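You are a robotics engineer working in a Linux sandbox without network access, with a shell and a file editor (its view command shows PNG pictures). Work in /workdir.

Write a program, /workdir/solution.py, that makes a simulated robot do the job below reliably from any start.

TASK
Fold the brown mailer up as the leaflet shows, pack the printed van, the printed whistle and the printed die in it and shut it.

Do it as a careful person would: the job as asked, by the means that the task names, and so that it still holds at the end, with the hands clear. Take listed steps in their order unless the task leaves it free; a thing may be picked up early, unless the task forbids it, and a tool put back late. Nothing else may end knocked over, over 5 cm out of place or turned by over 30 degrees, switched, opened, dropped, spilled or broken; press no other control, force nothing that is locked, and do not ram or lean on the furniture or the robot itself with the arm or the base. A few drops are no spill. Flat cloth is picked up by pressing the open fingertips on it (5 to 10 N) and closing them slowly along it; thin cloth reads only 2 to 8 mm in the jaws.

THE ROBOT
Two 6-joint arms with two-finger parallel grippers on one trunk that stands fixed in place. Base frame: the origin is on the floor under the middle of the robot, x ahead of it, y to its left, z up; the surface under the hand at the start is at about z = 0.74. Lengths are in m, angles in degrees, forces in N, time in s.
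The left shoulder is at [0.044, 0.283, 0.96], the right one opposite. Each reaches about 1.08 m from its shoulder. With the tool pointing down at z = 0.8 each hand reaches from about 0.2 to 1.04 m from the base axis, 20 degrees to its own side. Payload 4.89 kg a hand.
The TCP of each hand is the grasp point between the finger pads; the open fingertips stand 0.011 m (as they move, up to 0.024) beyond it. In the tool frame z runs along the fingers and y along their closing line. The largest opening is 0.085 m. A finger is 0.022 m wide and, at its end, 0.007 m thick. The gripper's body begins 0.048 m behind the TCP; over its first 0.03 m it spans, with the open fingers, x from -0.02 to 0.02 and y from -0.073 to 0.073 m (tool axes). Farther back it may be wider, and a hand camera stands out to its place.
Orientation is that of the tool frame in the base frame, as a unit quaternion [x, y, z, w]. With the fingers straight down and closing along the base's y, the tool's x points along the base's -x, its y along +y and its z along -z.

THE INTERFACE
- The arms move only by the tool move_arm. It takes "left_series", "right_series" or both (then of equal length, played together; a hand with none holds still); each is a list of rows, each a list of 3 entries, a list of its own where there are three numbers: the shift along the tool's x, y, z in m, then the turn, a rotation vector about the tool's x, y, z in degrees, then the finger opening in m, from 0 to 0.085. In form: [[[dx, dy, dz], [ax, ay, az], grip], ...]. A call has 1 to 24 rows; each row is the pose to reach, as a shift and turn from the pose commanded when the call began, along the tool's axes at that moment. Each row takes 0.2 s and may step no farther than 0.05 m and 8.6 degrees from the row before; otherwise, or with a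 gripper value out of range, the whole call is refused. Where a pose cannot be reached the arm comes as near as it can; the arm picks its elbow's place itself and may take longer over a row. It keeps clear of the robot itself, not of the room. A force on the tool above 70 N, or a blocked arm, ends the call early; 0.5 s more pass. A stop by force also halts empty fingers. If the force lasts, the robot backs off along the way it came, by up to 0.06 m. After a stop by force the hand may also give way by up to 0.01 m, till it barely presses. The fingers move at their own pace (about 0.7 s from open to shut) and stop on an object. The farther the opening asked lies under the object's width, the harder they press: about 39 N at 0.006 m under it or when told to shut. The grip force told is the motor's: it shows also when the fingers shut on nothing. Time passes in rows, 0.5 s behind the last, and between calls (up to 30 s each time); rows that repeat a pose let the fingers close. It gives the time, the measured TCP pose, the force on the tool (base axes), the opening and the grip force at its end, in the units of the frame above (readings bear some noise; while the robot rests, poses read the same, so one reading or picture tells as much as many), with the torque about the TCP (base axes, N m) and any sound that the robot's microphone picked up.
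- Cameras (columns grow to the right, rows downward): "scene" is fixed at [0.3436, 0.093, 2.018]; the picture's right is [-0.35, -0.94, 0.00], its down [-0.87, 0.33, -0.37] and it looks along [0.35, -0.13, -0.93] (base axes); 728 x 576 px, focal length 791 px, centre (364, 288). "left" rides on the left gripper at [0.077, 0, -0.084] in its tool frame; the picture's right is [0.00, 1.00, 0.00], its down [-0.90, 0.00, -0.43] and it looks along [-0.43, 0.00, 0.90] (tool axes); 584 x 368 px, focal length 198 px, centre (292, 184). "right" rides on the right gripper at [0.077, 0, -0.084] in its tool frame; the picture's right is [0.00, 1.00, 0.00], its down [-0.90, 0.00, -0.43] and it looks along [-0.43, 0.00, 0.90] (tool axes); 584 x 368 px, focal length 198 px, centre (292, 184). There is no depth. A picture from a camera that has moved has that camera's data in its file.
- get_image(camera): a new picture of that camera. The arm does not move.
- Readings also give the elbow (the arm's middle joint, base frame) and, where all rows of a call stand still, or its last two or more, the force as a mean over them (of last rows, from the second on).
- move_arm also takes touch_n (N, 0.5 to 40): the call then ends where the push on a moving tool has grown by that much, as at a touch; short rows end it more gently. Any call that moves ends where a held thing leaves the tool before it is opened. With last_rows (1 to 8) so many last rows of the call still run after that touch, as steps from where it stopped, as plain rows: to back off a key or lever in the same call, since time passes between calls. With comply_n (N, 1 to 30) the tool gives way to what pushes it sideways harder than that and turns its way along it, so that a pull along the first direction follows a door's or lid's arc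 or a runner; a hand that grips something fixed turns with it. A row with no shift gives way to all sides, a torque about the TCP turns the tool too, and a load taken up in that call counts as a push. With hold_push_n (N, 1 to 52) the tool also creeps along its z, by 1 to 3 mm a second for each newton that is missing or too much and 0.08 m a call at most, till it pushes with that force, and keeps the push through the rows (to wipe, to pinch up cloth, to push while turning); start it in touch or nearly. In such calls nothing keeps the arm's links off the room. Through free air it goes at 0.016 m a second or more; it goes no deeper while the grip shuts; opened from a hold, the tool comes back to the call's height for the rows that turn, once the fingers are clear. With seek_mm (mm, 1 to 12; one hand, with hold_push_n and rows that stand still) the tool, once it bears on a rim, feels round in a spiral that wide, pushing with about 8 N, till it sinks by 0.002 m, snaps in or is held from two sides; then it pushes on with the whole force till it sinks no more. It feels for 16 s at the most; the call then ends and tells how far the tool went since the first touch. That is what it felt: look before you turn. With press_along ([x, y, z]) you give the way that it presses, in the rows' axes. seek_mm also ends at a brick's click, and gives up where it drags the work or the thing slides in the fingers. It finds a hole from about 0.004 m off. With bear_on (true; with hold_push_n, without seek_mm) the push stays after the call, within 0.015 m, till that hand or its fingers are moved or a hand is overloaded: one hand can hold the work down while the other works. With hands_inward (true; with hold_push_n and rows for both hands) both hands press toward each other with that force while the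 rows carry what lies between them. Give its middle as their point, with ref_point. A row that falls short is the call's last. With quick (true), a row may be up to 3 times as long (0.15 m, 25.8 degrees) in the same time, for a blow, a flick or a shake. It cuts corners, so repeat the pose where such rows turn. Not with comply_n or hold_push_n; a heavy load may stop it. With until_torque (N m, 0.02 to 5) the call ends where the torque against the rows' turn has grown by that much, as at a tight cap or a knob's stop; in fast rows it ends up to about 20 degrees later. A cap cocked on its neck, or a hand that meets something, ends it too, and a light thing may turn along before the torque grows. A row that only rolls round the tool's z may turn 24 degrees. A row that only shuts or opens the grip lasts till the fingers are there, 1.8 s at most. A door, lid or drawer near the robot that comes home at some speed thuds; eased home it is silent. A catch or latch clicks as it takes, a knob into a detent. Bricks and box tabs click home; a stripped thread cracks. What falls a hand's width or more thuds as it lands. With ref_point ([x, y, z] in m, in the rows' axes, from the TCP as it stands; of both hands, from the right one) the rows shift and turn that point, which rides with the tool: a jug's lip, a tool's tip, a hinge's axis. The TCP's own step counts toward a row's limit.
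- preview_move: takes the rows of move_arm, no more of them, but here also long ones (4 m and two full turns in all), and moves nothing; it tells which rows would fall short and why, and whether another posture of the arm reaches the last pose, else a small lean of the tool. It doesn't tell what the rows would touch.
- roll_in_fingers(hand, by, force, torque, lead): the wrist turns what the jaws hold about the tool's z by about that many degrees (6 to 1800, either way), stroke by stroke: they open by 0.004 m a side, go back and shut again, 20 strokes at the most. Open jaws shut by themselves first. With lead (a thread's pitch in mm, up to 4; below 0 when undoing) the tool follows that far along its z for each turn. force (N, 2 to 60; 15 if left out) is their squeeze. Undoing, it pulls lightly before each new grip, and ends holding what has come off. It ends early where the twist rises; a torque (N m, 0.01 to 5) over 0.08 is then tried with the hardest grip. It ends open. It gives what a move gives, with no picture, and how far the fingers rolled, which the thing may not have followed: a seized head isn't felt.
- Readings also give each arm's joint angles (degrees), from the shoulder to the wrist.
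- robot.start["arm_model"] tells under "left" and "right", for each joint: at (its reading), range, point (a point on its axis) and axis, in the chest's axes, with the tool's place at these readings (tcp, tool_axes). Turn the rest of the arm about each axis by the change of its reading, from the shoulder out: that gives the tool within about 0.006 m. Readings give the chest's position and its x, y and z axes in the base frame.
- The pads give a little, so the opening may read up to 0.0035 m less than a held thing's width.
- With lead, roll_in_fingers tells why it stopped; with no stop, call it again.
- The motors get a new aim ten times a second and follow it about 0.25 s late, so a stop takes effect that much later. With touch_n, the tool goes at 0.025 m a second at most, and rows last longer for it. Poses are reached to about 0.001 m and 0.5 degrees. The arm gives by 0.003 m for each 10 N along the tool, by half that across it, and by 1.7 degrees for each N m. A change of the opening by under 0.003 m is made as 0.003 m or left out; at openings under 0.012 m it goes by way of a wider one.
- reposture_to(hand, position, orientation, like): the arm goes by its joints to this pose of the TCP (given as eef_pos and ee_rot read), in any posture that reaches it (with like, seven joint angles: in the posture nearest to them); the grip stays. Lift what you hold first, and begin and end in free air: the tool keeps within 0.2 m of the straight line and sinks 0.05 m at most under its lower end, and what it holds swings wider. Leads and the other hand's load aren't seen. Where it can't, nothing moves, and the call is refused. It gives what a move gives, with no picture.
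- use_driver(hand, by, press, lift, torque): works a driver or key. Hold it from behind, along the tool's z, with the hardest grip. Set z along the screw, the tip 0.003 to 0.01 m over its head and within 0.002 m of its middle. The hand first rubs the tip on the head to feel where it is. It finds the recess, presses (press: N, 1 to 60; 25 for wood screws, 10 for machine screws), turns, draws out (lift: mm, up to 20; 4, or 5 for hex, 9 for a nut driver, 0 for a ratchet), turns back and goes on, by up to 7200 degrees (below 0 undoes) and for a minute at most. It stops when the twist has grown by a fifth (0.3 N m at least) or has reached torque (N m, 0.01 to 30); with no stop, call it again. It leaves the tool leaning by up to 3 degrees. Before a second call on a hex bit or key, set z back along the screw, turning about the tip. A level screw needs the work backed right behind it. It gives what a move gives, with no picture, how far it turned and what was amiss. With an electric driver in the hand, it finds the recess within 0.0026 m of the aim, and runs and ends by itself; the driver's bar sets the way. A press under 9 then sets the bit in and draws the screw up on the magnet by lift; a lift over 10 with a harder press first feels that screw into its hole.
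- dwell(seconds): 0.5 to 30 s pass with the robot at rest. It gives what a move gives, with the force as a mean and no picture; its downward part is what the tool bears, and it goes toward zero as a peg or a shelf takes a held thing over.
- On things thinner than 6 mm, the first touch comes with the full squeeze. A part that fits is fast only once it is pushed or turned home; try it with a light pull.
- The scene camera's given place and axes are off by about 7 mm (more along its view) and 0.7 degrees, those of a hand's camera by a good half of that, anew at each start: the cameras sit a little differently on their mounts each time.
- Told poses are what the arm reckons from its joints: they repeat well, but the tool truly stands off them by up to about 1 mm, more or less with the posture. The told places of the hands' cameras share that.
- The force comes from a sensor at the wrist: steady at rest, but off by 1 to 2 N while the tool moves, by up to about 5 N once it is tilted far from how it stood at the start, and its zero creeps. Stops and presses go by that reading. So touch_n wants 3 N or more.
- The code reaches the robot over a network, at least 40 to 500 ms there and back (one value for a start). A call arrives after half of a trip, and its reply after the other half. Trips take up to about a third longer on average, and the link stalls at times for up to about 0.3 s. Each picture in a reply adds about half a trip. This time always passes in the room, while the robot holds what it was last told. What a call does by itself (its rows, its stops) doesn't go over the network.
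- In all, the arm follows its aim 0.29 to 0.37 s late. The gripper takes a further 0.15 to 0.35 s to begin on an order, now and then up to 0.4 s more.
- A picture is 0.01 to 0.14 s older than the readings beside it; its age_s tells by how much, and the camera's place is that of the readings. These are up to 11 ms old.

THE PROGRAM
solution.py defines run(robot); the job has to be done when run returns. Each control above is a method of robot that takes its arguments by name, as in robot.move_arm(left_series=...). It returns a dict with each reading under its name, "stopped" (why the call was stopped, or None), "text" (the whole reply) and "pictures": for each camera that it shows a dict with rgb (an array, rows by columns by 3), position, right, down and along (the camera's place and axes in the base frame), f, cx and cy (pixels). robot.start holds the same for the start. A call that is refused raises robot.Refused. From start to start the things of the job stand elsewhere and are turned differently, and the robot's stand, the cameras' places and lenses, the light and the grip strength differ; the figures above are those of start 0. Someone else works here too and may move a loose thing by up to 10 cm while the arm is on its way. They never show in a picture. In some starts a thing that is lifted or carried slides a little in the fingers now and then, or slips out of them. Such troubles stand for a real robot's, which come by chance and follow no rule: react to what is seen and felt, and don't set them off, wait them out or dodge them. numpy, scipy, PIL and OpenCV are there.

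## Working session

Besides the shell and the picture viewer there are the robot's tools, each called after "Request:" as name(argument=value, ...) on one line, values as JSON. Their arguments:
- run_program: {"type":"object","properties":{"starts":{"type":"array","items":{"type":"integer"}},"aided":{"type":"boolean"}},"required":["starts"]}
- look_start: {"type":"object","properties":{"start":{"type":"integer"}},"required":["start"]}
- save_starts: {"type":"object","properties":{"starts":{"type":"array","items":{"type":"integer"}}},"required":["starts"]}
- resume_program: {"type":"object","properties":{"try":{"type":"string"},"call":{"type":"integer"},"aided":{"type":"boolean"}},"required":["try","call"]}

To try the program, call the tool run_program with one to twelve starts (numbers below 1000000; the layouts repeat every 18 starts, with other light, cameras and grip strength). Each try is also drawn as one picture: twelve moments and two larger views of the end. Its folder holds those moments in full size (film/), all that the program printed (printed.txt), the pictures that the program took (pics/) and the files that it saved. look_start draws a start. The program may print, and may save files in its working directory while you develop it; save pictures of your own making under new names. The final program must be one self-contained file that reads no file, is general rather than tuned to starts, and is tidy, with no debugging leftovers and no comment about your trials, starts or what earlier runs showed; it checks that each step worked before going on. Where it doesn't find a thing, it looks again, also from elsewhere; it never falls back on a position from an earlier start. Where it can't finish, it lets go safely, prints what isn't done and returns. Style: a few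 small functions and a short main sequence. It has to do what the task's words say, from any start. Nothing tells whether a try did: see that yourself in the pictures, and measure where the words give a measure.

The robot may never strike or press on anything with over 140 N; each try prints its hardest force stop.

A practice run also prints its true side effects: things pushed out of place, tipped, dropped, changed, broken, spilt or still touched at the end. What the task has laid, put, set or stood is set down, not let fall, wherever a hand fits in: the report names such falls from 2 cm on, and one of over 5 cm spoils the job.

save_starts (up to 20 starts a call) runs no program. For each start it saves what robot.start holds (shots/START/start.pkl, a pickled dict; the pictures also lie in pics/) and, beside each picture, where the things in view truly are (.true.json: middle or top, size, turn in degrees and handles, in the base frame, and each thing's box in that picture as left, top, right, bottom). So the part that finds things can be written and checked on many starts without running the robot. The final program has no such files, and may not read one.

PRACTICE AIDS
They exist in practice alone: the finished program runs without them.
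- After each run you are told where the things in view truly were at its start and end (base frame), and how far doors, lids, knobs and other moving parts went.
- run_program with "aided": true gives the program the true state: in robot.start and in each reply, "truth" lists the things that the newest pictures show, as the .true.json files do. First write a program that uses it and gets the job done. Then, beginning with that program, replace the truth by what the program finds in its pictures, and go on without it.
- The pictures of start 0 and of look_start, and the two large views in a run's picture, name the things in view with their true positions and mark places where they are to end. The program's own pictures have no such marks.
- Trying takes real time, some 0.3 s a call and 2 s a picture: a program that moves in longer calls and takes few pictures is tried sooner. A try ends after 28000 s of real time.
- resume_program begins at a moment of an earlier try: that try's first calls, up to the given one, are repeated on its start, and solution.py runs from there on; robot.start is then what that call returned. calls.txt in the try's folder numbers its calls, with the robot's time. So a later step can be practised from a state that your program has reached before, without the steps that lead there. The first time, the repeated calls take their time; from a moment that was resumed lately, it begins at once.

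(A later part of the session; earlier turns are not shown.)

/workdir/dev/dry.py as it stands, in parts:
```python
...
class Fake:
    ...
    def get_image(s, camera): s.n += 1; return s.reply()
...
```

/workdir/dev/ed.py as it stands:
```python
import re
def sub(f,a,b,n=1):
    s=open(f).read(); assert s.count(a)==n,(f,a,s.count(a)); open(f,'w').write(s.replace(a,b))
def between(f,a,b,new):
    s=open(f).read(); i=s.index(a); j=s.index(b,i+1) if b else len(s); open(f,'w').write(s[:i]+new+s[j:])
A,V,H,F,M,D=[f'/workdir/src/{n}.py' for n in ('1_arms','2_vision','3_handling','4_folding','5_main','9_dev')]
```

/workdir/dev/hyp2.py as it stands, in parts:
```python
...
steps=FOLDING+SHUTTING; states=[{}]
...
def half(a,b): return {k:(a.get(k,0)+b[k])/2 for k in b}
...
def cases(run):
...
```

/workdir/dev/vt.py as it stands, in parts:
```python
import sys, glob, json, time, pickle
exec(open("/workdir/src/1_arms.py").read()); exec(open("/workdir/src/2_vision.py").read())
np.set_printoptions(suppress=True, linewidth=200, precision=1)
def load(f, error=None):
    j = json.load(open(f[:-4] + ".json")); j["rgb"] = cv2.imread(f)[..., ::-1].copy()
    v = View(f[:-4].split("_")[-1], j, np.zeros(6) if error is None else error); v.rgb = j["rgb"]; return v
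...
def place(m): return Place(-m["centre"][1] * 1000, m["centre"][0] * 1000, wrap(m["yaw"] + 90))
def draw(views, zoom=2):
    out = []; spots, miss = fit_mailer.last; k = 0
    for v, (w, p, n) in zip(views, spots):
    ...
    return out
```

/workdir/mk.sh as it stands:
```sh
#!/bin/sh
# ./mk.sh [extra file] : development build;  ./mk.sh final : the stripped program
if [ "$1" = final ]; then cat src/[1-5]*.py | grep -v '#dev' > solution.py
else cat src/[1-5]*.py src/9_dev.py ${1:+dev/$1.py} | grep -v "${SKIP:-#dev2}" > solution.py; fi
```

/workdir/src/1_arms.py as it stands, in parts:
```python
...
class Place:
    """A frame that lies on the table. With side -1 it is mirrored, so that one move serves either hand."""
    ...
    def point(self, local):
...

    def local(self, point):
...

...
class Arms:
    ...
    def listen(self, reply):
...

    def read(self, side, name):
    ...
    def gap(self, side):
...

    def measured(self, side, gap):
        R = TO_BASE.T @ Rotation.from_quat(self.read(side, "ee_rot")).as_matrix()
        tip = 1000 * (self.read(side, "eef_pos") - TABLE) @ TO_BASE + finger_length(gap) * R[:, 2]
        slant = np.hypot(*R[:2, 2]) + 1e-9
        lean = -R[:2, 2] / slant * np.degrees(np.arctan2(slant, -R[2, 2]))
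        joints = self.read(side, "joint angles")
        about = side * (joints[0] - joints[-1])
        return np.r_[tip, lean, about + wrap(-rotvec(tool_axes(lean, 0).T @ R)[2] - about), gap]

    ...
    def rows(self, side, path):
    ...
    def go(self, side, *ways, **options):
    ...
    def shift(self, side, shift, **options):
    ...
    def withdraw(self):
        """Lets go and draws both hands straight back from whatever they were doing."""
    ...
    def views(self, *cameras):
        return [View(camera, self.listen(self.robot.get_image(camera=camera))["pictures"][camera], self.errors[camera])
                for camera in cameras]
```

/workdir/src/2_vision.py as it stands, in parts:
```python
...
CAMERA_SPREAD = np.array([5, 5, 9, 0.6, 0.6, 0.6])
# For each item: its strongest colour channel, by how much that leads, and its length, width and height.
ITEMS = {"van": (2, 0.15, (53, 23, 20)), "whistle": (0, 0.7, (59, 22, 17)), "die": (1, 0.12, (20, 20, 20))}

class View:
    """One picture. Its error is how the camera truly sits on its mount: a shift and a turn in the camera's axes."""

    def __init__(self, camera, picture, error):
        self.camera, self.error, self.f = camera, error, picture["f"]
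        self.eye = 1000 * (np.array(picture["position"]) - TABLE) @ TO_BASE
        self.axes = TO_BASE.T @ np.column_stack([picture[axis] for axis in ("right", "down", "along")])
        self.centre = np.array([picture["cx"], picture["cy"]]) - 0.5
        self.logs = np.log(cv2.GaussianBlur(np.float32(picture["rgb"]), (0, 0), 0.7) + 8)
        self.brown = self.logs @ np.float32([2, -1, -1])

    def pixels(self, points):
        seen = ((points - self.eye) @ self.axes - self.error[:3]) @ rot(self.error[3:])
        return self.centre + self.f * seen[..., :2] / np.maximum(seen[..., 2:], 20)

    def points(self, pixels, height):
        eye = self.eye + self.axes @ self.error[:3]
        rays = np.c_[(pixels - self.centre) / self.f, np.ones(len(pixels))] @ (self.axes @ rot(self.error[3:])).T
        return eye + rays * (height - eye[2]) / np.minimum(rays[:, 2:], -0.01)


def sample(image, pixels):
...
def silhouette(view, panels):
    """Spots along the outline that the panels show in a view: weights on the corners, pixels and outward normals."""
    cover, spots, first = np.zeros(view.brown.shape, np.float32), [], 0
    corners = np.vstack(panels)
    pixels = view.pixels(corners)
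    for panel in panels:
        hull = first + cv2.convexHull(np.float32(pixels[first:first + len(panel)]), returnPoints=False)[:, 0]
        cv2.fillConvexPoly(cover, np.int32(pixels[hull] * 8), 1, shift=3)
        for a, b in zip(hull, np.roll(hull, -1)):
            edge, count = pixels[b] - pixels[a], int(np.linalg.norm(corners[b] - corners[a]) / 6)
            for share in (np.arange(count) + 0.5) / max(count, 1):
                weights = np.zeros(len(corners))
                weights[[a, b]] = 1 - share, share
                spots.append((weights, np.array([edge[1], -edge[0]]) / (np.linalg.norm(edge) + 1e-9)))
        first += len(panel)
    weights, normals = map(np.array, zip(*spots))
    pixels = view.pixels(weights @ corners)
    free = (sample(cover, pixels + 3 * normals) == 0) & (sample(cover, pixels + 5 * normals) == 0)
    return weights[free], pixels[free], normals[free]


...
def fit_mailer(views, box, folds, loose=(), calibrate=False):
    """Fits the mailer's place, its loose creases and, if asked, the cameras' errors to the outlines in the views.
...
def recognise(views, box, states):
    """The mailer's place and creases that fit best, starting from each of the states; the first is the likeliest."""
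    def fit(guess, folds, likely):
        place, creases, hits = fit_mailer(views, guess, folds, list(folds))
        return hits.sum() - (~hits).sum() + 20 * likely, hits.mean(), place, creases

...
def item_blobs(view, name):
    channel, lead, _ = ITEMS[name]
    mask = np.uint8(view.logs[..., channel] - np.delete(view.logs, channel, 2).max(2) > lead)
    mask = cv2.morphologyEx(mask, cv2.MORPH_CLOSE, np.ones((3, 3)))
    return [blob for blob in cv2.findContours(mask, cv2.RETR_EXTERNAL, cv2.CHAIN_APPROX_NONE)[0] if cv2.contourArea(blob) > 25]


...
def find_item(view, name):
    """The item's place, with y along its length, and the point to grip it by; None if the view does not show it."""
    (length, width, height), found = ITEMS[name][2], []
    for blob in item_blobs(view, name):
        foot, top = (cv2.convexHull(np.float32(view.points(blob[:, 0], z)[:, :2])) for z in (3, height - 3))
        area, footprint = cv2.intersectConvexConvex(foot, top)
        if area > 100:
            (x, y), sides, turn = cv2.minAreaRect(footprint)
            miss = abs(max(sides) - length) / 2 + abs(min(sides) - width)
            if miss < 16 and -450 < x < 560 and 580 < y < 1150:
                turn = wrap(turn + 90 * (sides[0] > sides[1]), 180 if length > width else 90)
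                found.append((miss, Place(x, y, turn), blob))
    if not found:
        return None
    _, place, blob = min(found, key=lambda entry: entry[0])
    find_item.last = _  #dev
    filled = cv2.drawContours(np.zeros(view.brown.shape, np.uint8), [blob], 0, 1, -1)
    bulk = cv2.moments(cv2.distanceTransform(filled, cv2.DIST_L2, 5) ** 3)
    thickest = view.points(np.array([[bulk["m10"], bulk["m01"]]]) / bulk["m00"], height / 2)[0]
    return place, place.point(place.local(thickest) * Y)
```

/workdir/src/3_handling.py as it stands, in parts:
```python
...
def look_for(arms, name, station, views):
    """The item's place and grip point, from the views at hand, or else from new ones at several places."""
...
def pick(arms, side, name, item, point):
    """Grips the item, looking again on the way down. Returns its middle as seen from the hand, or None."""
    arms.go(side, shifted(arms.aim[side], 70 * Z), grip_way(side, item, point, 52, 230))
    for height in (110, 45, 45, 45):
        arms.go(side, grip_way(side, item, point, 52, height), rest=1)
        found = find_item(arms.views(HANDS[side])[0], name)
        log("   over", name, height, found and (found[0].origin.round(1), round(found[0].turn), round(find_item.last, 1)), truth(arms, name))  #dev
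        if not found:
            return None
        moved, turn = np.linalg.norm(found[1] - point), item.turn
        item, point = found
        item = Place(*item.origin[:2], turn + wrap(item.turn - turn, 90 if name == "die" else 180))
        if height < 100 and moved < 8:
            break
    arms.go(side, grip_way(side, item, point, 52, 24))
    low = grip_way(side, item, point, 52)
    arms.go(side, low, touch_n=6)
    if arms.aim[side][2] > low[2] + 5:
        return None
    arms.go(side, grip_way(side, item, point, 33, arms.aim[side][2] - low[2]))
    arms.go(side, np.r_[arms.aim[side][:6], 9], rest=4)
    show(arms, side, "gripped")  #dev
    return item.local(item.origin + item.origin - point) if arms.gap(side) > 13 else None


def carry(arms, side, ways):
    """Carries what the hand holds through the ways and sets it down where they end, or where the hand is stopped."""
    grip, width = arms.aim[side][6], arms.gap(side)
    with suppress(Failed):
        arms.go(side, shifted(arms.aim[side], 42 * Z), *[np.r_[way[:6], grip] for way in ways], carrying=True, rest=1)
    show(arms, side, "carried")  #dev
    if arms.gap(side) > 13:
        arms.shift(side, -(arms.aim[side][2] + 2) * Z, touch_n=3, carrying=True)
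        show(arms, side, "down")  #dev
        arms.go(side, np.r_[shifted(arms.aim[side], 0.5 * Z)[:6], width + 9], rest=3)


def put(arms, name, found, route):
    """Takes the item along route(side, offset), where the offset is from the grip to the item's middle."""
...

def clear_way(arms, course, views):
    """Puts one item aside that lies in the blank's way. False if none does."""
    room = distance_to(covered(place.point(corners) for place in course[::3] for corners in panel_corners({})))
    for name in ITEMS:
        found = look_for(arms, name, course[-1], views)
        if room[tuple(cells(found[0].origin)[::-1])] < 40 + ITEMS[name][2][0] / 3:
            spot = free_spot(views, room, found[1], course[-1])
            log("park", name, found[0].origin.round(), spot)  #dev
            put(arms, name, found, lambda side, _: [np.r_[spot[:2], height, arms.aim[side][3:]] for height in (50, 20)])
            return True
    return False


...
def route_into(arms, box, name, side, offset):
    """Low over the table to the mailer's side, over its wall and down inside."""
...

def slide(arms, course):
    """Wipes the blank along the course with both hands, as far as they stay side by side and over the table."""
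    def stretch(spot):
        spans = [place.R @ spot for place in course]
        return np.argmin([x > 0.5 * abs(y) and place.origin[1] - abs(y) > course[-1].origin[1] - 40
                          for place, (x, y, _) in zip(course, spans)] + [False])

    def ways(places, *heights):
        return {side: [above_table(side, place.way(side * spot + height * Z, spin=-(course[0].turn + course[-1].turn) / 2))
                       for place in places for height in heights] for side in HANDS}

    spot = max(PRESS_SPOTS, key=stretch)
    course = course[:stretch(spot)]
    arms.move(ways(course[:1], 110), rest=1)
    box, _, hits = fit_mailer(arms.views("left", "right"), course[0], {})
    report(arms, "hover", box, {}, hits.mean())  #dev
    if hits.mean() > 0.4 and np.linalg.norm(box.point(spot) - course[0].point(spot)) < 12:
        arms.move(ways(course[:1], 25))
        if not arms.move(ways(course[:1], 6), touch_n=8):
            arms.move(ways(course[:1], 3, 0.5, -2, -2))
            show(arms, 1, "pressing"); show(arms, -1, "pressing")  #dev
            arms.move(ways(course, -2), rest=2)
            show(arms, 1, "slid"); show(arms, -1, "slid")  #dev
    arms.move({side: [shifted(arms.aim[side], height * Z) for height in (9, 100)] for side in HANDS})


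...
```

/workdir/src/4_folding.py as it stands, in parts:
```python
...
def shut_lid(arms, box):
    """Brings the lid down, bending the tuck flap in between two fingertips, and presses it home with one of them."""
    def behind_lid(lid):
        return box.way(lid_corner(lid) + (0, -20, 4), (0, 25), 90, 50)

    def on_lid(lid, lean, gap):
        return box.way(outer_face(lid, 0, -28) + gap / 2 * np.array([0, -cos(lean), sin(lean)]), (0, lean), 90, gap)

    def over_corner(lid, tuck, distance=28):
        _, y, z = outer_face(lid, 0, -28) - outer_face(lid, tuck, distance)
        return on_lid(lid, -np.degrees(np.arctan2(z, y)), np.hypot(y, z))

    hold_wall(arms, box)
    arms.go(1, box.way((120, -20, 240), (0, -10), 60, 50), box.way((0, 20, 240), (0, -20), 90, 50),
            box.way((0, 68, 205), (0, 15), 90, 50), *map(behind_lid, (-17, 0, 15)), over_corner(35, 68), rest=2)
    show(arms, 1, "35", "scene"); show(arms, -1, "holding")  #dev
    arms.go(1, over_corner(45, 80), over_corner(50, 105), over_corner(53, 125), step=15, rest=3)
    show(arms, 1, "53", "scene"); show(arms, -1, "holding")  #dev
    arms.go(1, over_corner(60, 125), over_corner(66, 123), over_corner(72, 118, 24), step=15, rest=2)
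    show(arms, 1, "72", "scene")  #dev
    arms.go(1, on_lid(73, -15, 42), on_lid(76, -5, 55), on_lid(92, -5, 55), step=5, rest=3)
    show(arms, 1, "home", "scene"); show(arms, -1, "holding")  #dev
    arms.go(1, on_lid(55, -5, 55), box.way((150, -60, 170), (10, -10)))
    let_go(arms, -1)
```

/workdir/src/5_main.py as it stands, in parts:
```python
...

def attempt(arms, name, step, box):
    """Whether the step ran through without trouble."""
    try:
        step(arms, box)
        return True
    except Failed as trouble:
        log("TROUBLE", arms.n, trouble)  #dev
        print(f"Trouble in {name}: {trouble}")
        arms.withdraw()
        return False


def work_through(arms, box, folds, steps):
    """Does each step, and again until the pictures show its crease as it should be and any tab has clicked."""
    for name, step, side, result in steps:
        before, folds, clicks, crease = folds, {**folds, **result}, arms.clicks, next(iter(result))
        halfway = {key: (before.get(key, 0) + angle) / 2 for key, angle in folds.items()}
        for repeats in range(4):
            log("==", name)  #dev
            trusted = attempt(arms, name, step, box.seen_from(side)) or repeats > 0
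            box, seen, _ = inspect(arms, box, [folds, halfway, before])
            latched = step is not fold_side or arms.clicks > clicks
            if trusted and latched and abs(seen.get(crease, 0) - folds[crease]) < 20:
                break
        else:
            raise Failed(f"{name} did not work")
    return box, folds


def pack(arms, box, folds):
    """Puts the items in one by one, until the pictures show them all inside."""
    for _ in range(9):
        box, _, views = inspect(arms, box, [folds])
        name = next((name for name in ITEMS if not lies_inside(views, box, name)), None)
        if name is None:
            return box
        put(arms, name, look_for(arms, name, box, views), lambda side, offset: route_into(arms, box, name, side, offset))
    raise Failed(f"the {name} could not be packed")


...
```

```bash
cd /workdir; for r in 061_start1016 059_start114 059_start110 058_start109; do echo "## $r"; grep -E "over whistle|over van|over die|gripped|carried|down [rl] |heard: thud" runs/$r/log.txt | grep -v " 110 " | cut -c1-150; done
```

```text
## 061_start1016
   over whistle 45 (array([297.9, 842.1,   0. ]), -13, 0.9) None
[13] gripped r [295. 831.   6.  -0. -12.] e=[-0.1  0.8 -0.1] F=[ 0.  1. -0.] w=22.1 
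[14] carried r [372. 832.  20.  -0. -12.] e=[-0.  -0.3 -0.1] F=[-0.  1.  0.] w=22.1 
[15] down r [372. 832.   5.  -0. -12.] e=[0. 0. 0.] F=[-0.  1.  2.] w=22.1 stopped in row 1 (right hand): the force
   over die 45 (array([-157.3,  936.5,    0. ]), -44, 1.5) None
[30] gripped l [-157.  937.    7.   -0.  -12.] e=[-0.2  0.   0.2] F=[ 0. -0.  2.] w=20.1 
[31] carried l [-229.  956.   19.    0.  -12.] e=[-0.8 -0.  -1.2] F=[0. 0. 0.] w=20.1 
[32] down l [-229.  956.    7.    0.  -12.] e=[0. 0. 0.] F=[ 0. -0.  2.] w=20.1 stopped in row 1 (left hand): the force 
   over van 45 (array([281.1, 975.6,   0. ]), -54, 3.0) None
[356] gripped r [279. 973.   8.   0. -12.] e=[ 1.1 -0.7  1.1] F=[1. 1. 4.] w=22.8 
[358] carried r [ 44. 667.  24.   1. -14.] e=[ 1.3 -0.5  0.4] F=[ 1.  1. -0.] w=22.4 
[359] down r [ 44. 667.  12.   1. -14.] e=[0. 0. 0.] F=[ 0.  2. -0.] w=22.4 stopped in row 1 (right hand): the force
   over whistle 45 (array([374.3, 840.1,   0. ]), -13, 0.6) None
[374] gripped r [370. 830.   7.  -3. -12.] e=[-1.4  0.8  1.9] F=[0. 2. 0.] w=21.8 
[375] carried r [ -3. 657.  25.   0. -14.] e=[-1.5  0.   0.8] F=[ 1.  1. -0.] w=21.8 
[376] down r [ -3. 657.   9.   0. -14.] e=[0. 0. 0.] F=[0. 2. 1.] w=21.8 stopped in row 1 (right hand): the force
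   over die 45 (array([-225.4,  955.7,    0. ]), 44, 1.4) None
[391] gripped l [-225.  957.    8.    0.  -12.] e=[0.6 0.3 0.3] F=[-0. -0.  0.] w=20.1 
[393] carried l [ 29. 628.  25.   0.  -0.] e=[ 0.2 -0.4  0.7] F=[-1. -0.  0.] w=20.1 
[394] down l [ 30. 627.  10.   0.   0.] e=[0. 0. 0.] F=[ 0.  0. -0.] w=20.1 stopped in row 1 (left hand): the force 
## 059_start114
   over whistle 45 (array([ 94.3, 994.2,   0. ]), -67, 1.6) true 97 993 8 -63 tilt 0
[13] gripped r [102. 998.  11.   0. -21.] e=[-0.4 -0.1 -0.1] F=[ 2.  2. -0.] w=22.8 
[14] carried r [288. 900.  20.   0. -21.] e=[-0.   0.4  0.4] F=[ 2.  2. -0.] w=22.8 
[15] down r [288. 900.  10.   0. -21.] e=[0. 0. 0.] F=[2. 1. 1.] w=22.8 stopped in row 1 (right hand): the force
   over van 45 (array([259.8, 977.9,   0. ]), 61, 4.5) true 257 977 10 63 tilt 0
[393] gripped r [263. 976.   8.  -0. -12.] e=[ 0.4 -0.6  1. ] F=[ 1. -0.  1.] w=26.0 
[395] carried r [ 42. 660.  24.  -1. -14.] e=[-0.4  0.1  0.1] F=[ 2.  0. -0.] w=22.3 
[396] down r [ 42. 660.  15.  -1. -14.] e=[0. 0. 0.] F=[2. 1. 1.] w=22.3 stopped in row 1 (right hand): the force
   over whistle 45 (array([282.2, 900.8,   0. ]), -82, 3.3) true 283 896 8 -62 tilt 0
[411] gripped r [292. 902.   9.   0. -12.] e=[-0.3  0.3  2.1] F=[ 1.  0. -1.] w=22.8 
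[413] carried r [ -2. 674.  25.  -1. -14.] e=[-0.3  0.3  1. ] F=[ 2. -0. -1.] w=22.8 
[414] down r [ -2. 674.  17.  -1. -14.] e=[0. 0. 0.] F=[ 2.  0. -1.] w=22.3 stopped in row 1 (right hand): the force
   over die 45 (array([-254.5,  877.9,    0. ]), -33, 0.9) true -254 877 10 -30 tilt 0
[429] gripped l [-255.  878.    7.   -0.  -12.] e=[0.1 0.8 0.2] F=[-0. -0.  0.] w=20.4 
[431] carried l [ 27. 618.  24.   0.  -0.] e=[ 0.5 -0.4 -0. ] F=[-0.  0.  0.] w=20.4 
[432] down l [ 27. 618.  11.   0.  -0.] e=[0. 0. 0.] F=[-0.  0.  1.] w=19.9 stopped in row 1 (left hand): the force 
## 059_start110
   over van 45 (array([123.3, 822.8,   0. ]), 83, 1.8) true 125 825 10 84 tilt 0
[13] gripped r [126. 823.   9.   0. -12.] e=[0.3 0.7 1.7] F=[-0. -0.  3.] w=22.4 
[14] carried r [260. 856.  20.   0. -12.] e=[ 0.1 -0.1 -0.4] F=[ 0. -1.  0.] w=22.4 
[15] down r [260. 856.   9.   0. -12.] e=[0. 0. 0.] F=[-0. -0.  2.] w=22.4 stopped in row 1 (right hand): the force
   over van 45 (array([256.7, 855.4,   0. ]), 82, 1.5) true 260 856 10 83 tilt 0
[361] gripped r [259. 855.   8.  -0. -12.] e=[0.5 0.2 1. ] F=[ 0. -1.  4.] w=23.1 
[363] carried r [ 44. 667.  24.  -1. -14.] e=[ 0.3  0.2 -0.1] F=[ 0. -0.  0.] w=22.8 
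[364] down r [ 44. 667.  14.  -1. -14.] e=[0. 0. 0.] F=[ 0. -1.  1.] w=22.4 stopped in row 1 (right hand): the force
   over whistle 45 (array([257.8, 934.8,   0. ]), -46, 2.3) true 259 935 8 -44 tilt 0
[379] gripped r [264. 941.   6.   0. -12.] e=[-0.1 -0.3 -1.2] F=[ 0. -1.  1.] w=22.4 
[381] carried r [  0. 678.  25.  -1. -14.] e=[ 0.  -0.3  0.6] F=[ 0. -1.  1.] w=22.4 
[382] down r [  0. 679.   8.  -1. -14.] e=[0. 0. 0.] F=[ 1. -1.  1.] w=21.8 stopped in row 1 (right hand): the force
   over die 45 (array([-272.5, 1005.3,    0. ]), -19, 1.6) true -273 1004 10 -19 tilt 0
[397] gripped l [-271. 1010.    6.   -0.  -13.] e=[-0.2  0.5  0.3] F=[-0.  0. -0.] w=20.1 
[399] carried l [ 28. 630.  24.   0.  -0.] e=[0.1 0.1 0.1] F=[ 0. -1.  0.] w=20.1 
[400] down l [ 28. 630.   9.   0.  -0.] e=[0. 0. 0.] F=[-0. -0.  1.] w=20.1 stopped in row 1 (left hand): the force 
## 058_start109
   over die 45 (array([ 73.4, 980.4,   0. ]), 28, 2.6) true 72 977 10 -63 tilt 0
[13] gripped r [ 73. 980.   9.   0. -20.] e=[ 0.1 -0.7  0.2] F=[0. 0. 2.] w=20.0 
[14] carried r [280. 932.  20.  -0. -20.] e=[ 0.2 -0.3 -0.1] F=[ 0. -1.  0.] w=20.0 
[15] down r [280. 932.   9.  -0. -20.] e=[0. 0. 0.] F=[-0. -0.  1.] w=20.0 stopped in row 1 (right hand): the force
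   over van 45 (array([170.6, 923.8,   0. ]), 41, 2.8) true 172 921 10 42 tilt 0
[354] gripped r [173. 921.   7.  -0. -12.] e=[-0.1 -0.2  0.2] F=[ 1. -2.  1.] w=23.2 
[356] carried r [ 44. 665.  24.  -0. -14.] e=[ 0.3 -0.6 -0. ] F=[ 0. -2.  0.] w=22.8 
[357] down r [ 44. 666.  11.   0. -14.] e=[0. 0. 0.] F=[ 0. -1.  0.] w=22.4 stopped in row 1 (right hand): the force
   over whistle 45 (array([ 229.2, 1000.4,    0. ]), -25, 3.7) true 233 1001 8 -6 tilt 0
[372] gripped r [ 234. 1009.    6.    0.  -14.] e=[ 0.  -0.4 -1.3] F=[ 0. -1.  1.] w=22.4 
[374] carried r [ -1. 676.  25.   1. -14.] e=[-0.2 -1.2  0.7] F=[-0. -1.  0.] w=22.4 
[375] down r [ -1. 677.   8.   1. -14.] e=[0. 0. 0.] F=[ 0. -1.  0.] w=21.6 stopped in row 1 (right hand): the force
   over die 45 (array([281.1, 932.3,   0. ]), 26, 1.5) true 282 930 10 -63 tilt 0
[390] gripped r [281. 932.   9.  -0. -12.] e=[ 0.4 -0.4  2.9] F=[ 0. -1.  0.] w=20.4 
[392] carried r [ 30. 627.  25.  -0.  -0.] e=[-0.7  0.1  0.9] F=[ 1. -1.  0.] w=20.4 
[393] down r [ 30. 627.  12.  -0.  -0.] e=[0. 0. 0.] F=[ 0. -1.  0.] w=20.0 stopped in row 1 (right hand): the force
```

```bash
cd /workdir; cat dev/hyp2.py; ls runs/061_start1020/pics | grep scene | tr '\n' ' '; grep errors runs/061_start1020/log.txt
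```

```text
exec(open('/workdir/dev/vt.py').read())
for f in ('3_handling','4_folding','5_main'): exec(open(f'/workdir/src/{f}.py').read())
steps=FOLDING+SHUTTING; states=[{}]
for s in steps: states.append({**states[-1],**s[3]})
def half(a,b): return {k:(a.get(k,0)+b[k])/2 for k in b}
def cover(view,box,folds):
    c=np.zeros(view.brown.shape,np.uint8)
    for p in panel_corners(folds): cv2.fillConvexPoly(c,cv2.convexHull(np.int32(view.pixels(box.point(p))*8)),1,shift=3)
    return c>0
def cases(run):
    d=glob.glob(f'/workdir/runs/{run}')[0]; L=open(d+'/log.txt').read().split('\n')
    E=eval([l for l in L if l.startswith('   errors')][-1][10:])
    ns=sorted(int(f.split('/')[-1][:3]) for f in glob.glob(d+'/pics/*_scene.png') if glob.glob(f[:-13]+f"{int(f[-13:-10])+2:03d}_right.png") and glob.glob(f[:-13]+f"{int(f[-13:-10])+1:03d}_left.png"))
    start=next(i for i,l in enumerate(L) if l.startswith('== ')); nb=sum(1 for l in L[:start] if 'SEEN' in l)
    ev=[]; k=None
    for i,l in enumerate(L[start:]):
        if l.startswith('== '): k=[s[0] for s in steps].index(l[3:])+1; new=True
        if l.startswith('   fits'):
            m=re.match(r"\[(\d+)\] t=\S+ SEEN \[\s*(\S+)\s+(\S+?)\s*\] (\S+)",L[start+i+1]); ev.append((k,new,m and Place(*map(float,m.groups()[1:])))); new=False
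    extra=int(any('FAILED' in l for l in L)); ns=ns[len(ns)-len(ev)-extra:len(ns)-extra]
    for n,(k,new,box) in zip(ns,ev):
        if new and box: yield n,k,box,[load(f'{d}/pics/{n+j:03d}_{c}.png',np.array(E[c])) for j,c in enumerate(('scene','left','right'))]
if __name__=='__main__':
  for run in sys.argv[1:]:
    for n,k,box,vs in cases(run):
        hy=[('-1',states[k-1]),('-h',half(states[k-1],states[k])),('0',states[k])]+([('+h',half(states[k],states[k+1])),('+1',states[k+1])] if k+1<len(states) else [])
        c0=[cover(v,box,states[k]) for v in vs]; mid=[(np.median(v.brown[c]),np.median(v.brown[~c&(cv2.dilate(np.uint8(c),np.ones((31,31)))>0)])) for v,c in zip(vs,c0)]
        ex=[np.clip((v.brown-o)/(i-o)-0.5,-0.5,0.5) for v,(i,o) in zip(vs,mid)]; row=[]; res=[]
        for name,f in hy:
            b,seen,m=fit_mailer(vs,box,f,list(f)); r=sum(e[cover(v,b,seen)].sum() for v,e in zip(vs,ex))
            st=steps[k-1 if name[0]!='+' else k][3]; res.append((name,m,r,max(abs(seen.get(q,0)-a) for q,a in st.items())))
        print(run[-3:],steps[k-1][0][-18:].ljust(18),*[f"{nm}:{100*(m-res[2][1]):+.0f}/{r-res[2][2]:+.0f}/{dv:.0f}".ljust(16) for nm,m,r,dv in res],flush=True)
000_scene.json 000_scene.png 002_scene.json 002_scene.png 024_scene.json 024_scene.png 041_scene.json 041_scene.png 056_scene.json 056_scene.png 071_scene.json 071_scene.png 117_scene.json 117_scene.png 133_scene.json 133_scene.png 152_scene.json 152_scene.png 168_scene.json 168_scene.png 184_scene.json 184_scene.png 200_scene.json 200_scene.png 214_scene.json 214_scene.png 227_scene.json 227_scene.png 251_scene.json 251_scene.png 304_scene.json 304_scene.png 326_scene.json 326_scene.png 380_scene.json 380_scene.png 384_scene.json 384_scene.png 401_scene.json 401_scene.png 419_scene.json 419_scene.png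 437_scene.json 437_scene.png 447_scene.json 447_scene.png 457_scene.json 457_scene.png 473_scene.json 473_scene.png 490_scene.json 490_scene.png    errors {'scene': [0.91, 0.66, 4.47, -0.29, 0.13, 0.28], 'left': [-0.73, 2.72, 0.77, 0.06, -0.02, -0.1], 'right': [-3.65, 3.9, 1.88, -0.17, 0.07, -0.2]}
```

```bash
cd /workdir; cat > dev/ear.py <<'E'
src=open('/workdir/dev/hyp2.py').read().split("if __name__")[0]; exec(src)
d='runs/061_start1020'; E={'scene': [0.91, 0.66, 4.47, -0.29, 0.13, 0.28], 'left': [-0.73, 2.72, 0.77, 0.06, -0.02, -0.1], 'right': [-3.65, 3.9, 1.88, -0.17, 0.07, -0.2]}
n=200
vs=[load(f'{d}/pics/{n+j:03d}_{c}.png',np.array(E[c])) for j,c in enumerate(('scene','left','right'))]
box=Place(23.1,648.9,-0.2); rows=[]
for f in (states[6],states[5],half(states[5],states[6])):
    b,seen,h=fit_mailer(vs,box,f,list(f)); print(h.sum(),(~h).sum(),round(seen[('front ear',-1)]))
    ims=draw(vs,3); row=[]
    for v,im in zip(vs,ims):
        c=np.int32(v.pixels(box.point((-60,-40,20)))*3); x0,y0=max(0,c[0]-260),max(0,c[1]-190)
        t=np.zeros((380,520,3),np.uint8); cr=im[y0:y0+380,x0:x0+520]; t[:cr.shape[0],:cr.shape[1]]=cr; row.append(t)
    rows.append(np.hstack(row))
cv2.imwrite('v/a.png',np.vstack(rows))
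E
python dev/ear.py
```

```text
647 115 94
686 114 0
661 112 5
```

View /workdir/v/a.png

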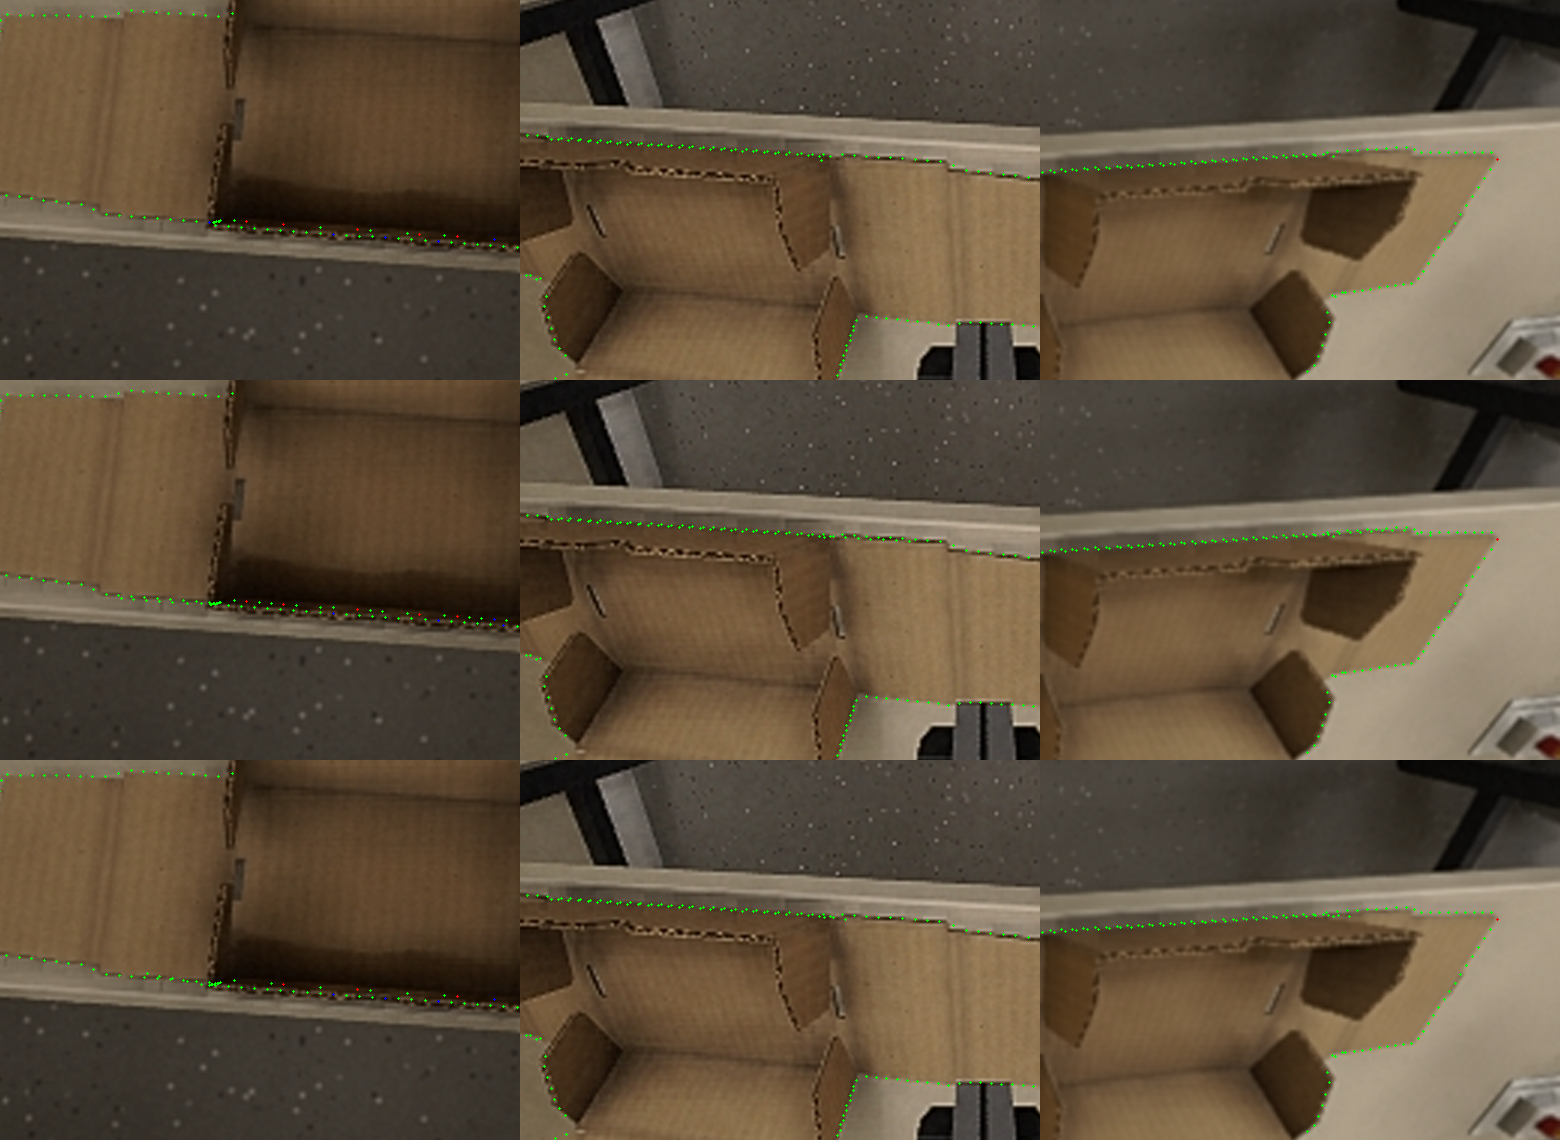

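```bash
cd /workdir; nproc; cat > dev/reg.py <<'E'
import os; os.environ["OMP_NUM_THREADS"]="1"; os.environ["OPENBLAS_NUM_THREADS"]="1"
src=open('/workdir/dev/hyp2.py').read().split("if __name__")[0]; exec(src)
cv2.setNumThreads(1)
from multiprocessing import Pool
LAST=[]
def log(*a): LAST[:]=a
def job(a):
    run,i=a; n,k,box,vs=CASES[run][i]; out=[]
    for kk in (k,k+1):
        if kk>=len(states): continue
        r=recognise(vs,box,[states[kk],half(states[kk-1],states[kk]),states[kk-1]]); c=next(iter(steps[kk-1][3])); s=LAST[2]; m=max(LAST[1])
        out.append((None if r is None else round(abs(r[1].get(c,0)-states[kk][c])),max(s[0],s[1],s[6])-max(s[2:6]),m))
    return run,k,out
CASES={r:list(cases(r)) for r in sys.argv[1:]}
with Pool(os.cpu_count()) as p: res=p.map(job,[(r,i) for r in CASES for i in range(len(CASES[r]))],1)
for k in range(1,len(states)):
    print(steps[k-1][0][-20:].ljust(20),"done:",*[f"{o[0][0]}/{o[0][1]:+d}".ljust(8) for r,kk,o in res if kk==k],"| not yet:",*[f"{o[1][0]}/{o[1][1]:+d}".ljust(8) for r,kk,o in res if kk==k-1])
print("least match",min(o[0][2] for r,k,o in res))
E
time python dev/reg.py 061_start1016 061_start1018 061_start1019 061_start1020
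```

```text
2
aising the back wall done: 1/+286   0/+302   1/+269   1/+305   | not yet:
ising the front wall done: 2/+331   2/+191   2/+309   0/+380   | not yet: 84/-282  84/-236  84/-189  91/-207 
g the right back ear done: 4/+37    5/+54    1/+35    5/+84    | not yet: 131/-37  130/-29  130/-19  132/-45 
 the right front ear done: 2/+38    2/+21    2/+32    0/+5     | not yet: 124/-42  126/-67  125/-31  125/-26 
ng the left back ear done: 0/+20    1/+21    4/+22    4/+22    | not yet: 132/-8   132/-12  133/-51  132/-64 
g the left front ear done: 1/+17    1/+17    1/+12    90/-19   4/+9     | not yet: 125/-27  127/-34  126/-33  127/-34 
squaring the walls   done: 1/+17    3/+18    1/+15    5/+0     | not yet: 9/-70    7/-53    9/-66    6/+18    7/+6    
ising the right wall done: 1/+22    0/+97    1/+16    1/+79    | not yet: 45/-182  45/-179  45/-185  44/-113 
 the right wall over done: 8/+24    9/+50    0/+9     0/+10    | not yet: 47/-123  46/-152  47/-95   47/-123 
aising the left wall done: 1/+159   1/+141   2/+41    1/+23    | not yet: 45/-239  44/-251  44/-163  46/-161 
g the left wall over done: 1/+4     1/+36    0/+38    1/+16    | not yet: 47/-42   47/-48   48/-63   47/-58  
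lding the right wing done: 3/+53    1/+32    2/+20    0/+21    | not yet: 92/-60   92/-76   92/-35   92/-79  
olding the left wing done: 7/+21    2/+35    6/+36    5/+41    | not yet: 92/-72   92/-76   91/-71   92/-67  
olding the tuck flap done: 0/+51    2/+62    2/+44    0/+20    | not yet: 59/-115  59/-175  59/-114  61/-182 
shutting the lid     done: 7/+184   2/+193   2/+123   2/+181   | not yet: 97/-302  97/-262  97/-239  98/-158 
least match 0.85
real	3m34.461s
user	7m1.050s
sys	0m0.996s
```

```bash
cd /workdir; cp -r src /tmp/src_bak_061; python - <<'E'
exec(open('/workdir/dev/ed.py').read())
sub(V,"""    free = (sample(cover, pixels + 3 * normals) == 0) & (sample(cover, pixels + 5 * normals) == 0)
    return weights[free], pixels[free], normals[free]
""","""    free = np.flatnonzero(sample(cover, pixels + 3 * normals) + sample(cover, pixels + 5 * normals) == 0)
    apart = free[np.unique(pixels[free] // 5, axis=0, return_index=True)[1]]
    return weights[apart], pixels[apart], normals[apart]
""")
E
time python dev/reg.py 061_start1016 061_start1018 061_start1019 061_start1020
```

```text
aising the back wall done: 1/+242   0/+237   1/+215   1/+250   | not yet:
ising the front wall done: 2/+108   1/+129   2/+86    1/+86    | not yet: 84/-173  84/-173  84/-161  84/-160 
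g the right back ear done: 4/+34    4/+58    1/+31    6/+65    | not yet: 130/-20  130/-19  130/-23  133/-21 
 the right front ear done: 0/+26    0/+18    0/+28    0/+19    | not yet: 124/-11  125/-32  126/-14  125/-15 
ng the left back ear done: 0/+22    1/+24    3/+26    4/+20    | not yet: 132/-7   132/-13  132/-13  130/-23 
g the left front ear done: 0/+27    0/+20    1/+25    1/+23    1/+13    | not yet: 127/-17  127/-27  126/-22  127/-17 
squaring the walls   done: 2/+21    2/+22    1/+15    0/+17    | not yet: 9/+19    7/-41    8/-63    0/+16    0/+4    
ising the right wall done: 2/+20    1/+62    1/+23    1/+12    | not yet: 44/-4    44/-125  45/+19   44/-68  
 the right wall over done: 8/+24    9/+20    0/+28    8/+24    | not yet: 48/-72   47/-85   47/-66   47/-60  
aising the left wall done: 1/+10    1/+112   3/+82    1/+19    | not yet: 44/-68   44/-141  44/-122  45/-46  
g the left wall over done: 1/+15    1/+19    1/+20    0/+21    | not yet: 47/-31   47/-26   49/-30   47/-61  
lding the right wing done: 2/+73    1/+18    1/+15    0/+13    | not yet: 92/-31   92/-21   92/-30   92/-36  
olding the left wing done: 7/+20    3/+22    6/+93    5/+20    | not yet: 92/-30   91/-50   92/-30   91/-37  
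olding the tuck flap done: 0/+21    2/+61    3/+32    0/+22    | not yet: 59/-75   59/-117  57/-74   62/-105 
shutting the lid     done: 6/+90    2/+93    3/+96    1/+74    | not yet: 97/-122  95/-131  95/-143  97/-106 
least match 0.79
real	3m35.005s
user	7m3.822s
sys	0m0.813s
```

```bash
cd /workdir; for r in runs/05[7-9]* runs/06*; do python - $r <<'E'
import sys,re
L=open(sys.argv[1]+'/log.txt').read()
f=[max(eval(m)) for m in re.findall(r"fits (\[[^\]]*\])",L)]
b=[float(m) for m in re.findall(r"m=(0\.\d+)",L)]
print(sys.argv[1], f and min(f), b and min(b), 'DONE' in L)
E
done
```

```text
runs/057_start110 0.29 0.66 False
runs/057_start113 0.86 0.65 False
runs/057_start115 0.87 0.7 True
runs/057_start117 0.32 0.63 False
runs/058_start109 0.87 0.57 True
runs/058_start110 0.82 0.61 True
runs/058_start113 0.87 0.64 True
runs/058_start117 0.86 0.64 True
runs/059_start110 0.82 0.6 True
runs/059_start111 0.8 0.61 True
runs/059_start112 0.79 0.61 True
runs/059_start114 0.75 0.6 True
runs/060_start111 0.87 [] True
runs/061_start1016 0.85 0.62 True
runs/061_start1018 0.85 0.62 True
runs/061_start1019 0.85 0.67 True
runs/061_start1020 0.86 0.66 True
```

```bash
cd /workdir; for r in runs/058_start109 runs/059_start114 runs/059_start112 runs/061_start1016; do echo $r; sed -n '1,/^== /p' $r/log.txt | grep -oE "m=0\.[0-9]+|pressing r|errors|park" | tr '\n' ' '; echo; done; python dev/reg.py 059_start114 059_start112
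```

```text
runs/058_start109
m=0.81 park m=0.81 m=0.71 pressing r m=0.85 m=0.57 pressing r m=0.87 m=0.64 pressing r m=0.88 m=0.62 pressing r m=0.87 m=0.81 errors 
runs/059_start114
m=0.76 park m=0.76 m=0.68 pressing r m=0.80 m=0.61 pressing r m=0.83 m=0.60 pressing r m=0.81 m=0.77 errors 
runs/059_start112
m=0.78 park m=0.79 park m=0.78 m=0.76 pressing r m=0.83 m=0.62 pressing r m=0.83 m=0.64 pressing r m=0.84 m=0.61 pressing r m=0.84 m=0.79 errors 
runs/061_start1016
m=0.79 park m=0.79 park m=0.80 m=0.75 pressing r m=0.86 m=0.67 pressing r m=0.88 m=0.62 pressing r m=0.89 m=0.83 errors 
aising the back wall done: 85/-260  0/+190   2/+274   | not yet:
ising the front wall done: 3/+225   3/+64    | not yet: None/-98 88/-105  84/-170 
g the right back ear done: 8/+32    5/+48    | not yet: 132/-11  132/-7  
 the right front ear done: 1/+23    1/+18    | not yet: 0/+0     126/-8  
ng the left back ear done: 3/+55    3/+59    | not yet: 131/-2   132/-11 
g the left front ear done: 0/+23    0/+21    | not yet: 127/-15  127/-22 
squaring the walls   done: 3/+15    2/+28    | not yet: 6/+21    7/+16   
ising the right wall done: 2/+79    0/+16    | not yet: 42/-80   44/-165 
 the right wall over done: 9/+18    8/-2     | not yet: 48/-66   46/-64  
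aising the left wall done: 2/+20    1/+47    | not yet: 45/-54   44/-162 
g the left wall over done: 1/+44    0/+17    | not yet: 48/-44   47/-76  
lding the right wing done: 2/+9     2/-5     | not yet: 92/-28   91/-21  
olding the left wing done: 4/+17    6/+62    | not yet: 23/+15   92/-19  
olding the tuck flap done: 1/+21    0/+64    | not yet: 61/-82   61/-93  
shutting the lid     done: 58/-127  1/+74    58/-66   1/+104   | not yet: 98/-116  96/-69  
least match 0.72
```

```bash
cd /workdir; grep -H " carried " runs/*/log.txt | awk '{w=$0; sub(/.*w=/,"",w); split(w,a," "); n++; if (a[1]+0<15) print} END{print n" carries"}' | cut -c1-190; grep -h -A14 "== shutting" runs/061_start1016/log.txt runs/061_start1019/log.txt | cut -c1-170
```

```text
runs/048_start113/log.txt:[33] carried r [237. 947.  50.   0. -12.] e=[0. 0. 0.] F=[0. 0. 0.] w=12.0 stopped in row 5 (right hand): the held 
runs/057_start113/log.txt:[408] carried r [258. 893.  50.   0. -12.] e=[0. 0. 0.] F=[ 1.  1. -1.] w=12.7 stopped in row 9 (right hand): the held 
runs/057_start115/log.txt:[406] carried r [ -1. 704.  24.   0. -14.] e=[0. 0. 0.] F=[0. 0. 0.] w=12.5 stopped in row 4 (right hand): the held 
runs/058_start113/log.txt:[391] carried r [308. 769.  49.  -1. -12.] e=[0. 0. 0.] F=[ 1.  1. -0.] w=7.9 stopped in row 7 (right hand): the held 
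82 carries
== shutting the lid
[441] hold l [-65. 663.  59. -23.  -0.] e=[0.4 0.6 9.2] F=[-1. -1. 19.] w=63.6 
[443] 35 r [ 21. 653. 129.  -1.  21.] e=[ 0.5 -0.4  1.3] F=[1. 1. 2.] w=47.3 
[443] holding l [-66. 662.  58. -23.  -1.] e=[0.1 0.3 9.1] F=[-1. -1. 19.] w=63.6 
[444] 53 r [ 21. 645.  99.   1. -26.] e=[ 0.1 -1.9  1.8] F=[ 3. -2.  3.] w=27.2 
[444] holding l [-66. 662.  58. -23.  -1.] e=[0.  0.4 9. ] F=[-1. -0. 18.] w=63.6 
[445] 72 r [ 22. 635.  76.   1. -34.] e=[ 0.6 -1.   1.3] F=[ 0. -1.  2.] w=29.6 
[446] home r [ 22. 617.  57.   0.  -5.] e=[0.3 0.4 1.1] F=[1. 2. 2.] w=55.8 
[446] holding l [-66. 663.  58. -23.  -1.] e=[-0.2  0.5  8.5] F=[-1. -0. 18.] w=63.6 
   resumed after stopped in row 2 (left hand): the held thing left the tool; 
   fits [0.99, 0.99, 0.87, 0.87, 0.75, 0.74, 0.99] [758, 760, 596, 597, 404, 391, 789]
[453] t=903.9 SEEN [ 20.4 664.4] 1.8 m=1.00 b=91 l=83 t=93 rbe=84 lbe=80 f=89 rfe=82 lfe=80 ro=90 ri=88 rt=98 lo=91 li=90 lt=82 rw=88 lw=89
DONE
--
== shutting the lid
   resumed after stopped in row 3 (left hand): the held thing left the tool; 
[395] hold l [-68. 663.  57. -23.   0.] e=[0.7 1.9 8.7] F=[-0. -1. 20.] w=64.1 
[397] 35 r [ 17. 649. 128.   0.  21.] e=[ 0.1 -0.6  0.3] F=[0. 1. 1.] w=47.5 
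[397] holding l [-68. 663.  57. -23.   0.] e=[0.7 1.9 8.7] F=[-1. -1. 19.] w=64.1 
   resumed after stopped in row 10 (right hand): the held thing left the tool
[400] 53 r [ 17. 643.  97.  -0. -25.] e=[-0.5  0.1 -0.2] F=[ 2. -5.  2.] w=29.2 
[400] holding l [-68. 664.  57. -23.  -0.] e=[0.9 2.8 8.6] F=[-1.  1. 20.] w=64.4 
[401] 72 r [ 17. 632.  74.  -0. -34.] e=[-0.3  0.4 -0.2] F=[-1. -5.  2.] w=30.4 
[402] home r [ 16. 614.  56.   0.  -5.] e=[-0.3  1.3 -0.6] F=[0. 0. 2.] w=55.6 
[402] holding l [-68. 664.  56. -23.  -0.] e=[1.  2.9 8.5] F=[-0.  1. 20.] w=64.4 
   resumed after stopped in row 2 (left hand): the held thing left the tool; 
   fits [0.94, 0.93, 0.85, 0.85, 0.62, 0.63, 0.93] [641, 630, 562, 576, 184, 196, 700]
[410] t=879.0 SEEN [ 19.4 663.1] 0.7 m=1.00 b=92 l=92 t=85 rbe=84 lbe=76 f=88 rfe=82 lfe=78 ro=90 ri=93 rt=94 lo=90 li=89 lt=81 rw=92 lw=92
DONE
```

```bash
cd /workdir; python - <<'E'
exec(open('/workdir/dev/ed.py').read())
sub(A,"import re\nfrom contextlib","import re\nfrom collections import namedtuple\nfrom contextlib")
sub(A,"""    def measured(self, side, gap):
""","""    def holds(self, side):
        return self.read(side, "gripper_force") > 3

    def measured(self, side, gap):
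""")
sub(A,"""        return [View(camera, self.listen(self.robot.get_image(camera=camera))["pictures"][camera], self.errors[camera])
                for camera in cameras]
""","""        return [View(camera, self.listen(self.robot.get_image(camera=camera))["pictures"][camera], self.errors[camera])
                for camera in cameras]


def attempt(arms, name, step, *arguments):
    \"\"\"Whether the step ran through without trouble; after trouble the hands are drawn back.\"\"\"
    try:
        step(arms, *arguments)
        return True
    except Failed as trouble:
        log("TROUBLE", arms.n, trouble)  #dev
        print(f"Trouble in {name}: {trouble}")
        arms.withdraw()
        return False

""")
between(M,"def attempt(","def work_through","")
sub(V,"20 * likely","12 * likely")
between(V,"# For each item: its strongest","\n\nclass View",'''# An item's strongest colour channel, by how much that leads, its size, and how far from its middle it is thickest.
Item = namedtuple("Item", "channel lead length width height bulge")
ITEMS = {"van": Item(2, 0.15, 53, 23, 20, 0), "whistle": Item(0, 0.7, 59, 22, 17, 12), "die": Item(1, 0.12, 20, 20, 20, 0)}
''')
sub(V,"    channel, lead, _ = ITEMS[name]\n","    channel, lead, *_ = ITEMS[name]\n")
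sub(V,"    (length, width, height), found = ITEMS[name][2], []\n","    *_, length, width, height, bulge = ITEMS[name]\n    found = []\n")
sub(V,"""    bulk = cv2.moments(cv2.distanceTransform(filled, cv2.DIST_L2, 5) ** 3)
    thickest = view.points(np.array([[bulk["m10"], bulk["m01"]]]) / bulk["m00"], height / 2)[0]
    return place, place.point(place.local(thickest) * Y)
""","""    bulk = cv2.moments(cv2.distanceTransform(filled, cv2.DIST_L2, 5) ** 12)
    thickest = view.points(np.array([[bulk["m10"], bulk["m01"]]]) / bulk["m00"], height / 2)[0]
    return place, place.point(np.clip(place.local(thickest)[1], -bulge, bulge) * Y)
""")
sub(H,"""    return item.local(item.origin + item.origin - point) if arms.gap(side) > 13 else None
""","""    if arms.gap(side) > 13:
        return -item.local(point)
    arms.go(side, np.r_[arms.aim[side][:6], 33], rest=3)
    return None
""")
sub(H,"""    if arms.gap(side) > 13:
        arms.shift(side, -(arms""","""    if arms.holds(side):
        arms.shift(side, -(arms""")
sub(H,"ITEMS[name][2][0] / 3","ITEMS[name].length / 3")
sub(H,"""            put(arms, name, found, lambda side, _: [np.r_[spot[:2], height, arms.aim[side][3:]] for height in (50, 20)])
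""","""            attempt(arms, f"moving the {name} aside", put, name, found, partial(route_to, arms, spot))
""")
sub(H,"""def clear_way(""",'''def route_to(arms, spot, side, _):
    return [np.r_[spot[:2], height, arms.aim[side][3:]] for height in (50, 20)]


def clear_way(''')
sub(H,"            slide(arms, course)\n","            attempt(arms, \"sliding the mailer\", slide, course)\n")
sub(M,"""        put(arms, name, look_for(arms, name, box, views), lambda side, offset: route_into(arms, box, name, side, offset))
""","""        attempt(arms, f"packing the {name}", put, name, look_for(arms, name, box, views), partial(route_into, arms, box, name))
""")
sub(F,"on_lid(92, -5, 55)","on_lid(93, -5, 55)")
E
./mk.sh; python -c "import solution"; grep -n -B2 -A6 "^def work_through" src/5_main.py | head -20; python - <<'E'
exec(open("/workdir/dev/vt.py").read())
def log(*a): pass
for f in ("061_start1018/pics/364_right","061_start1018/pics/362_right","058_start113/pics/010_right"):
    v=load(f"/workdir/runs/{f}.png"); p,g=find_item(v,"whistle"); print(p.origin,p.turn,p.local(g))
E
```

```text
33-
34-
35:def work_through(arms, box, folds, steps):
36-    """Does each step, and again until the pictures show its crease as it should be and any tab has clicked."""
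37-    for name, step, side, result in steps:
38-        before, folds, clicks, crease = folds, {**folds, **result}, arms.clicks, next(iter(result))
39-        halfway = {key: (before.get(key, 0) + angle) / 2 for key, angle in folds.items()}
40-        for repeats in range(4):
41-            log("==", name)  #dev
[ 425.2 1036.5    0. ] 7.421815395355225 [-0.  11.3  0. ]
[ 425.  1037.1    0. ] 6.648523330688477 [ 0. 12.  0.]
[229.2 888.9   0. ] 49.890716552734375 [ -0. -12.   0.]
```

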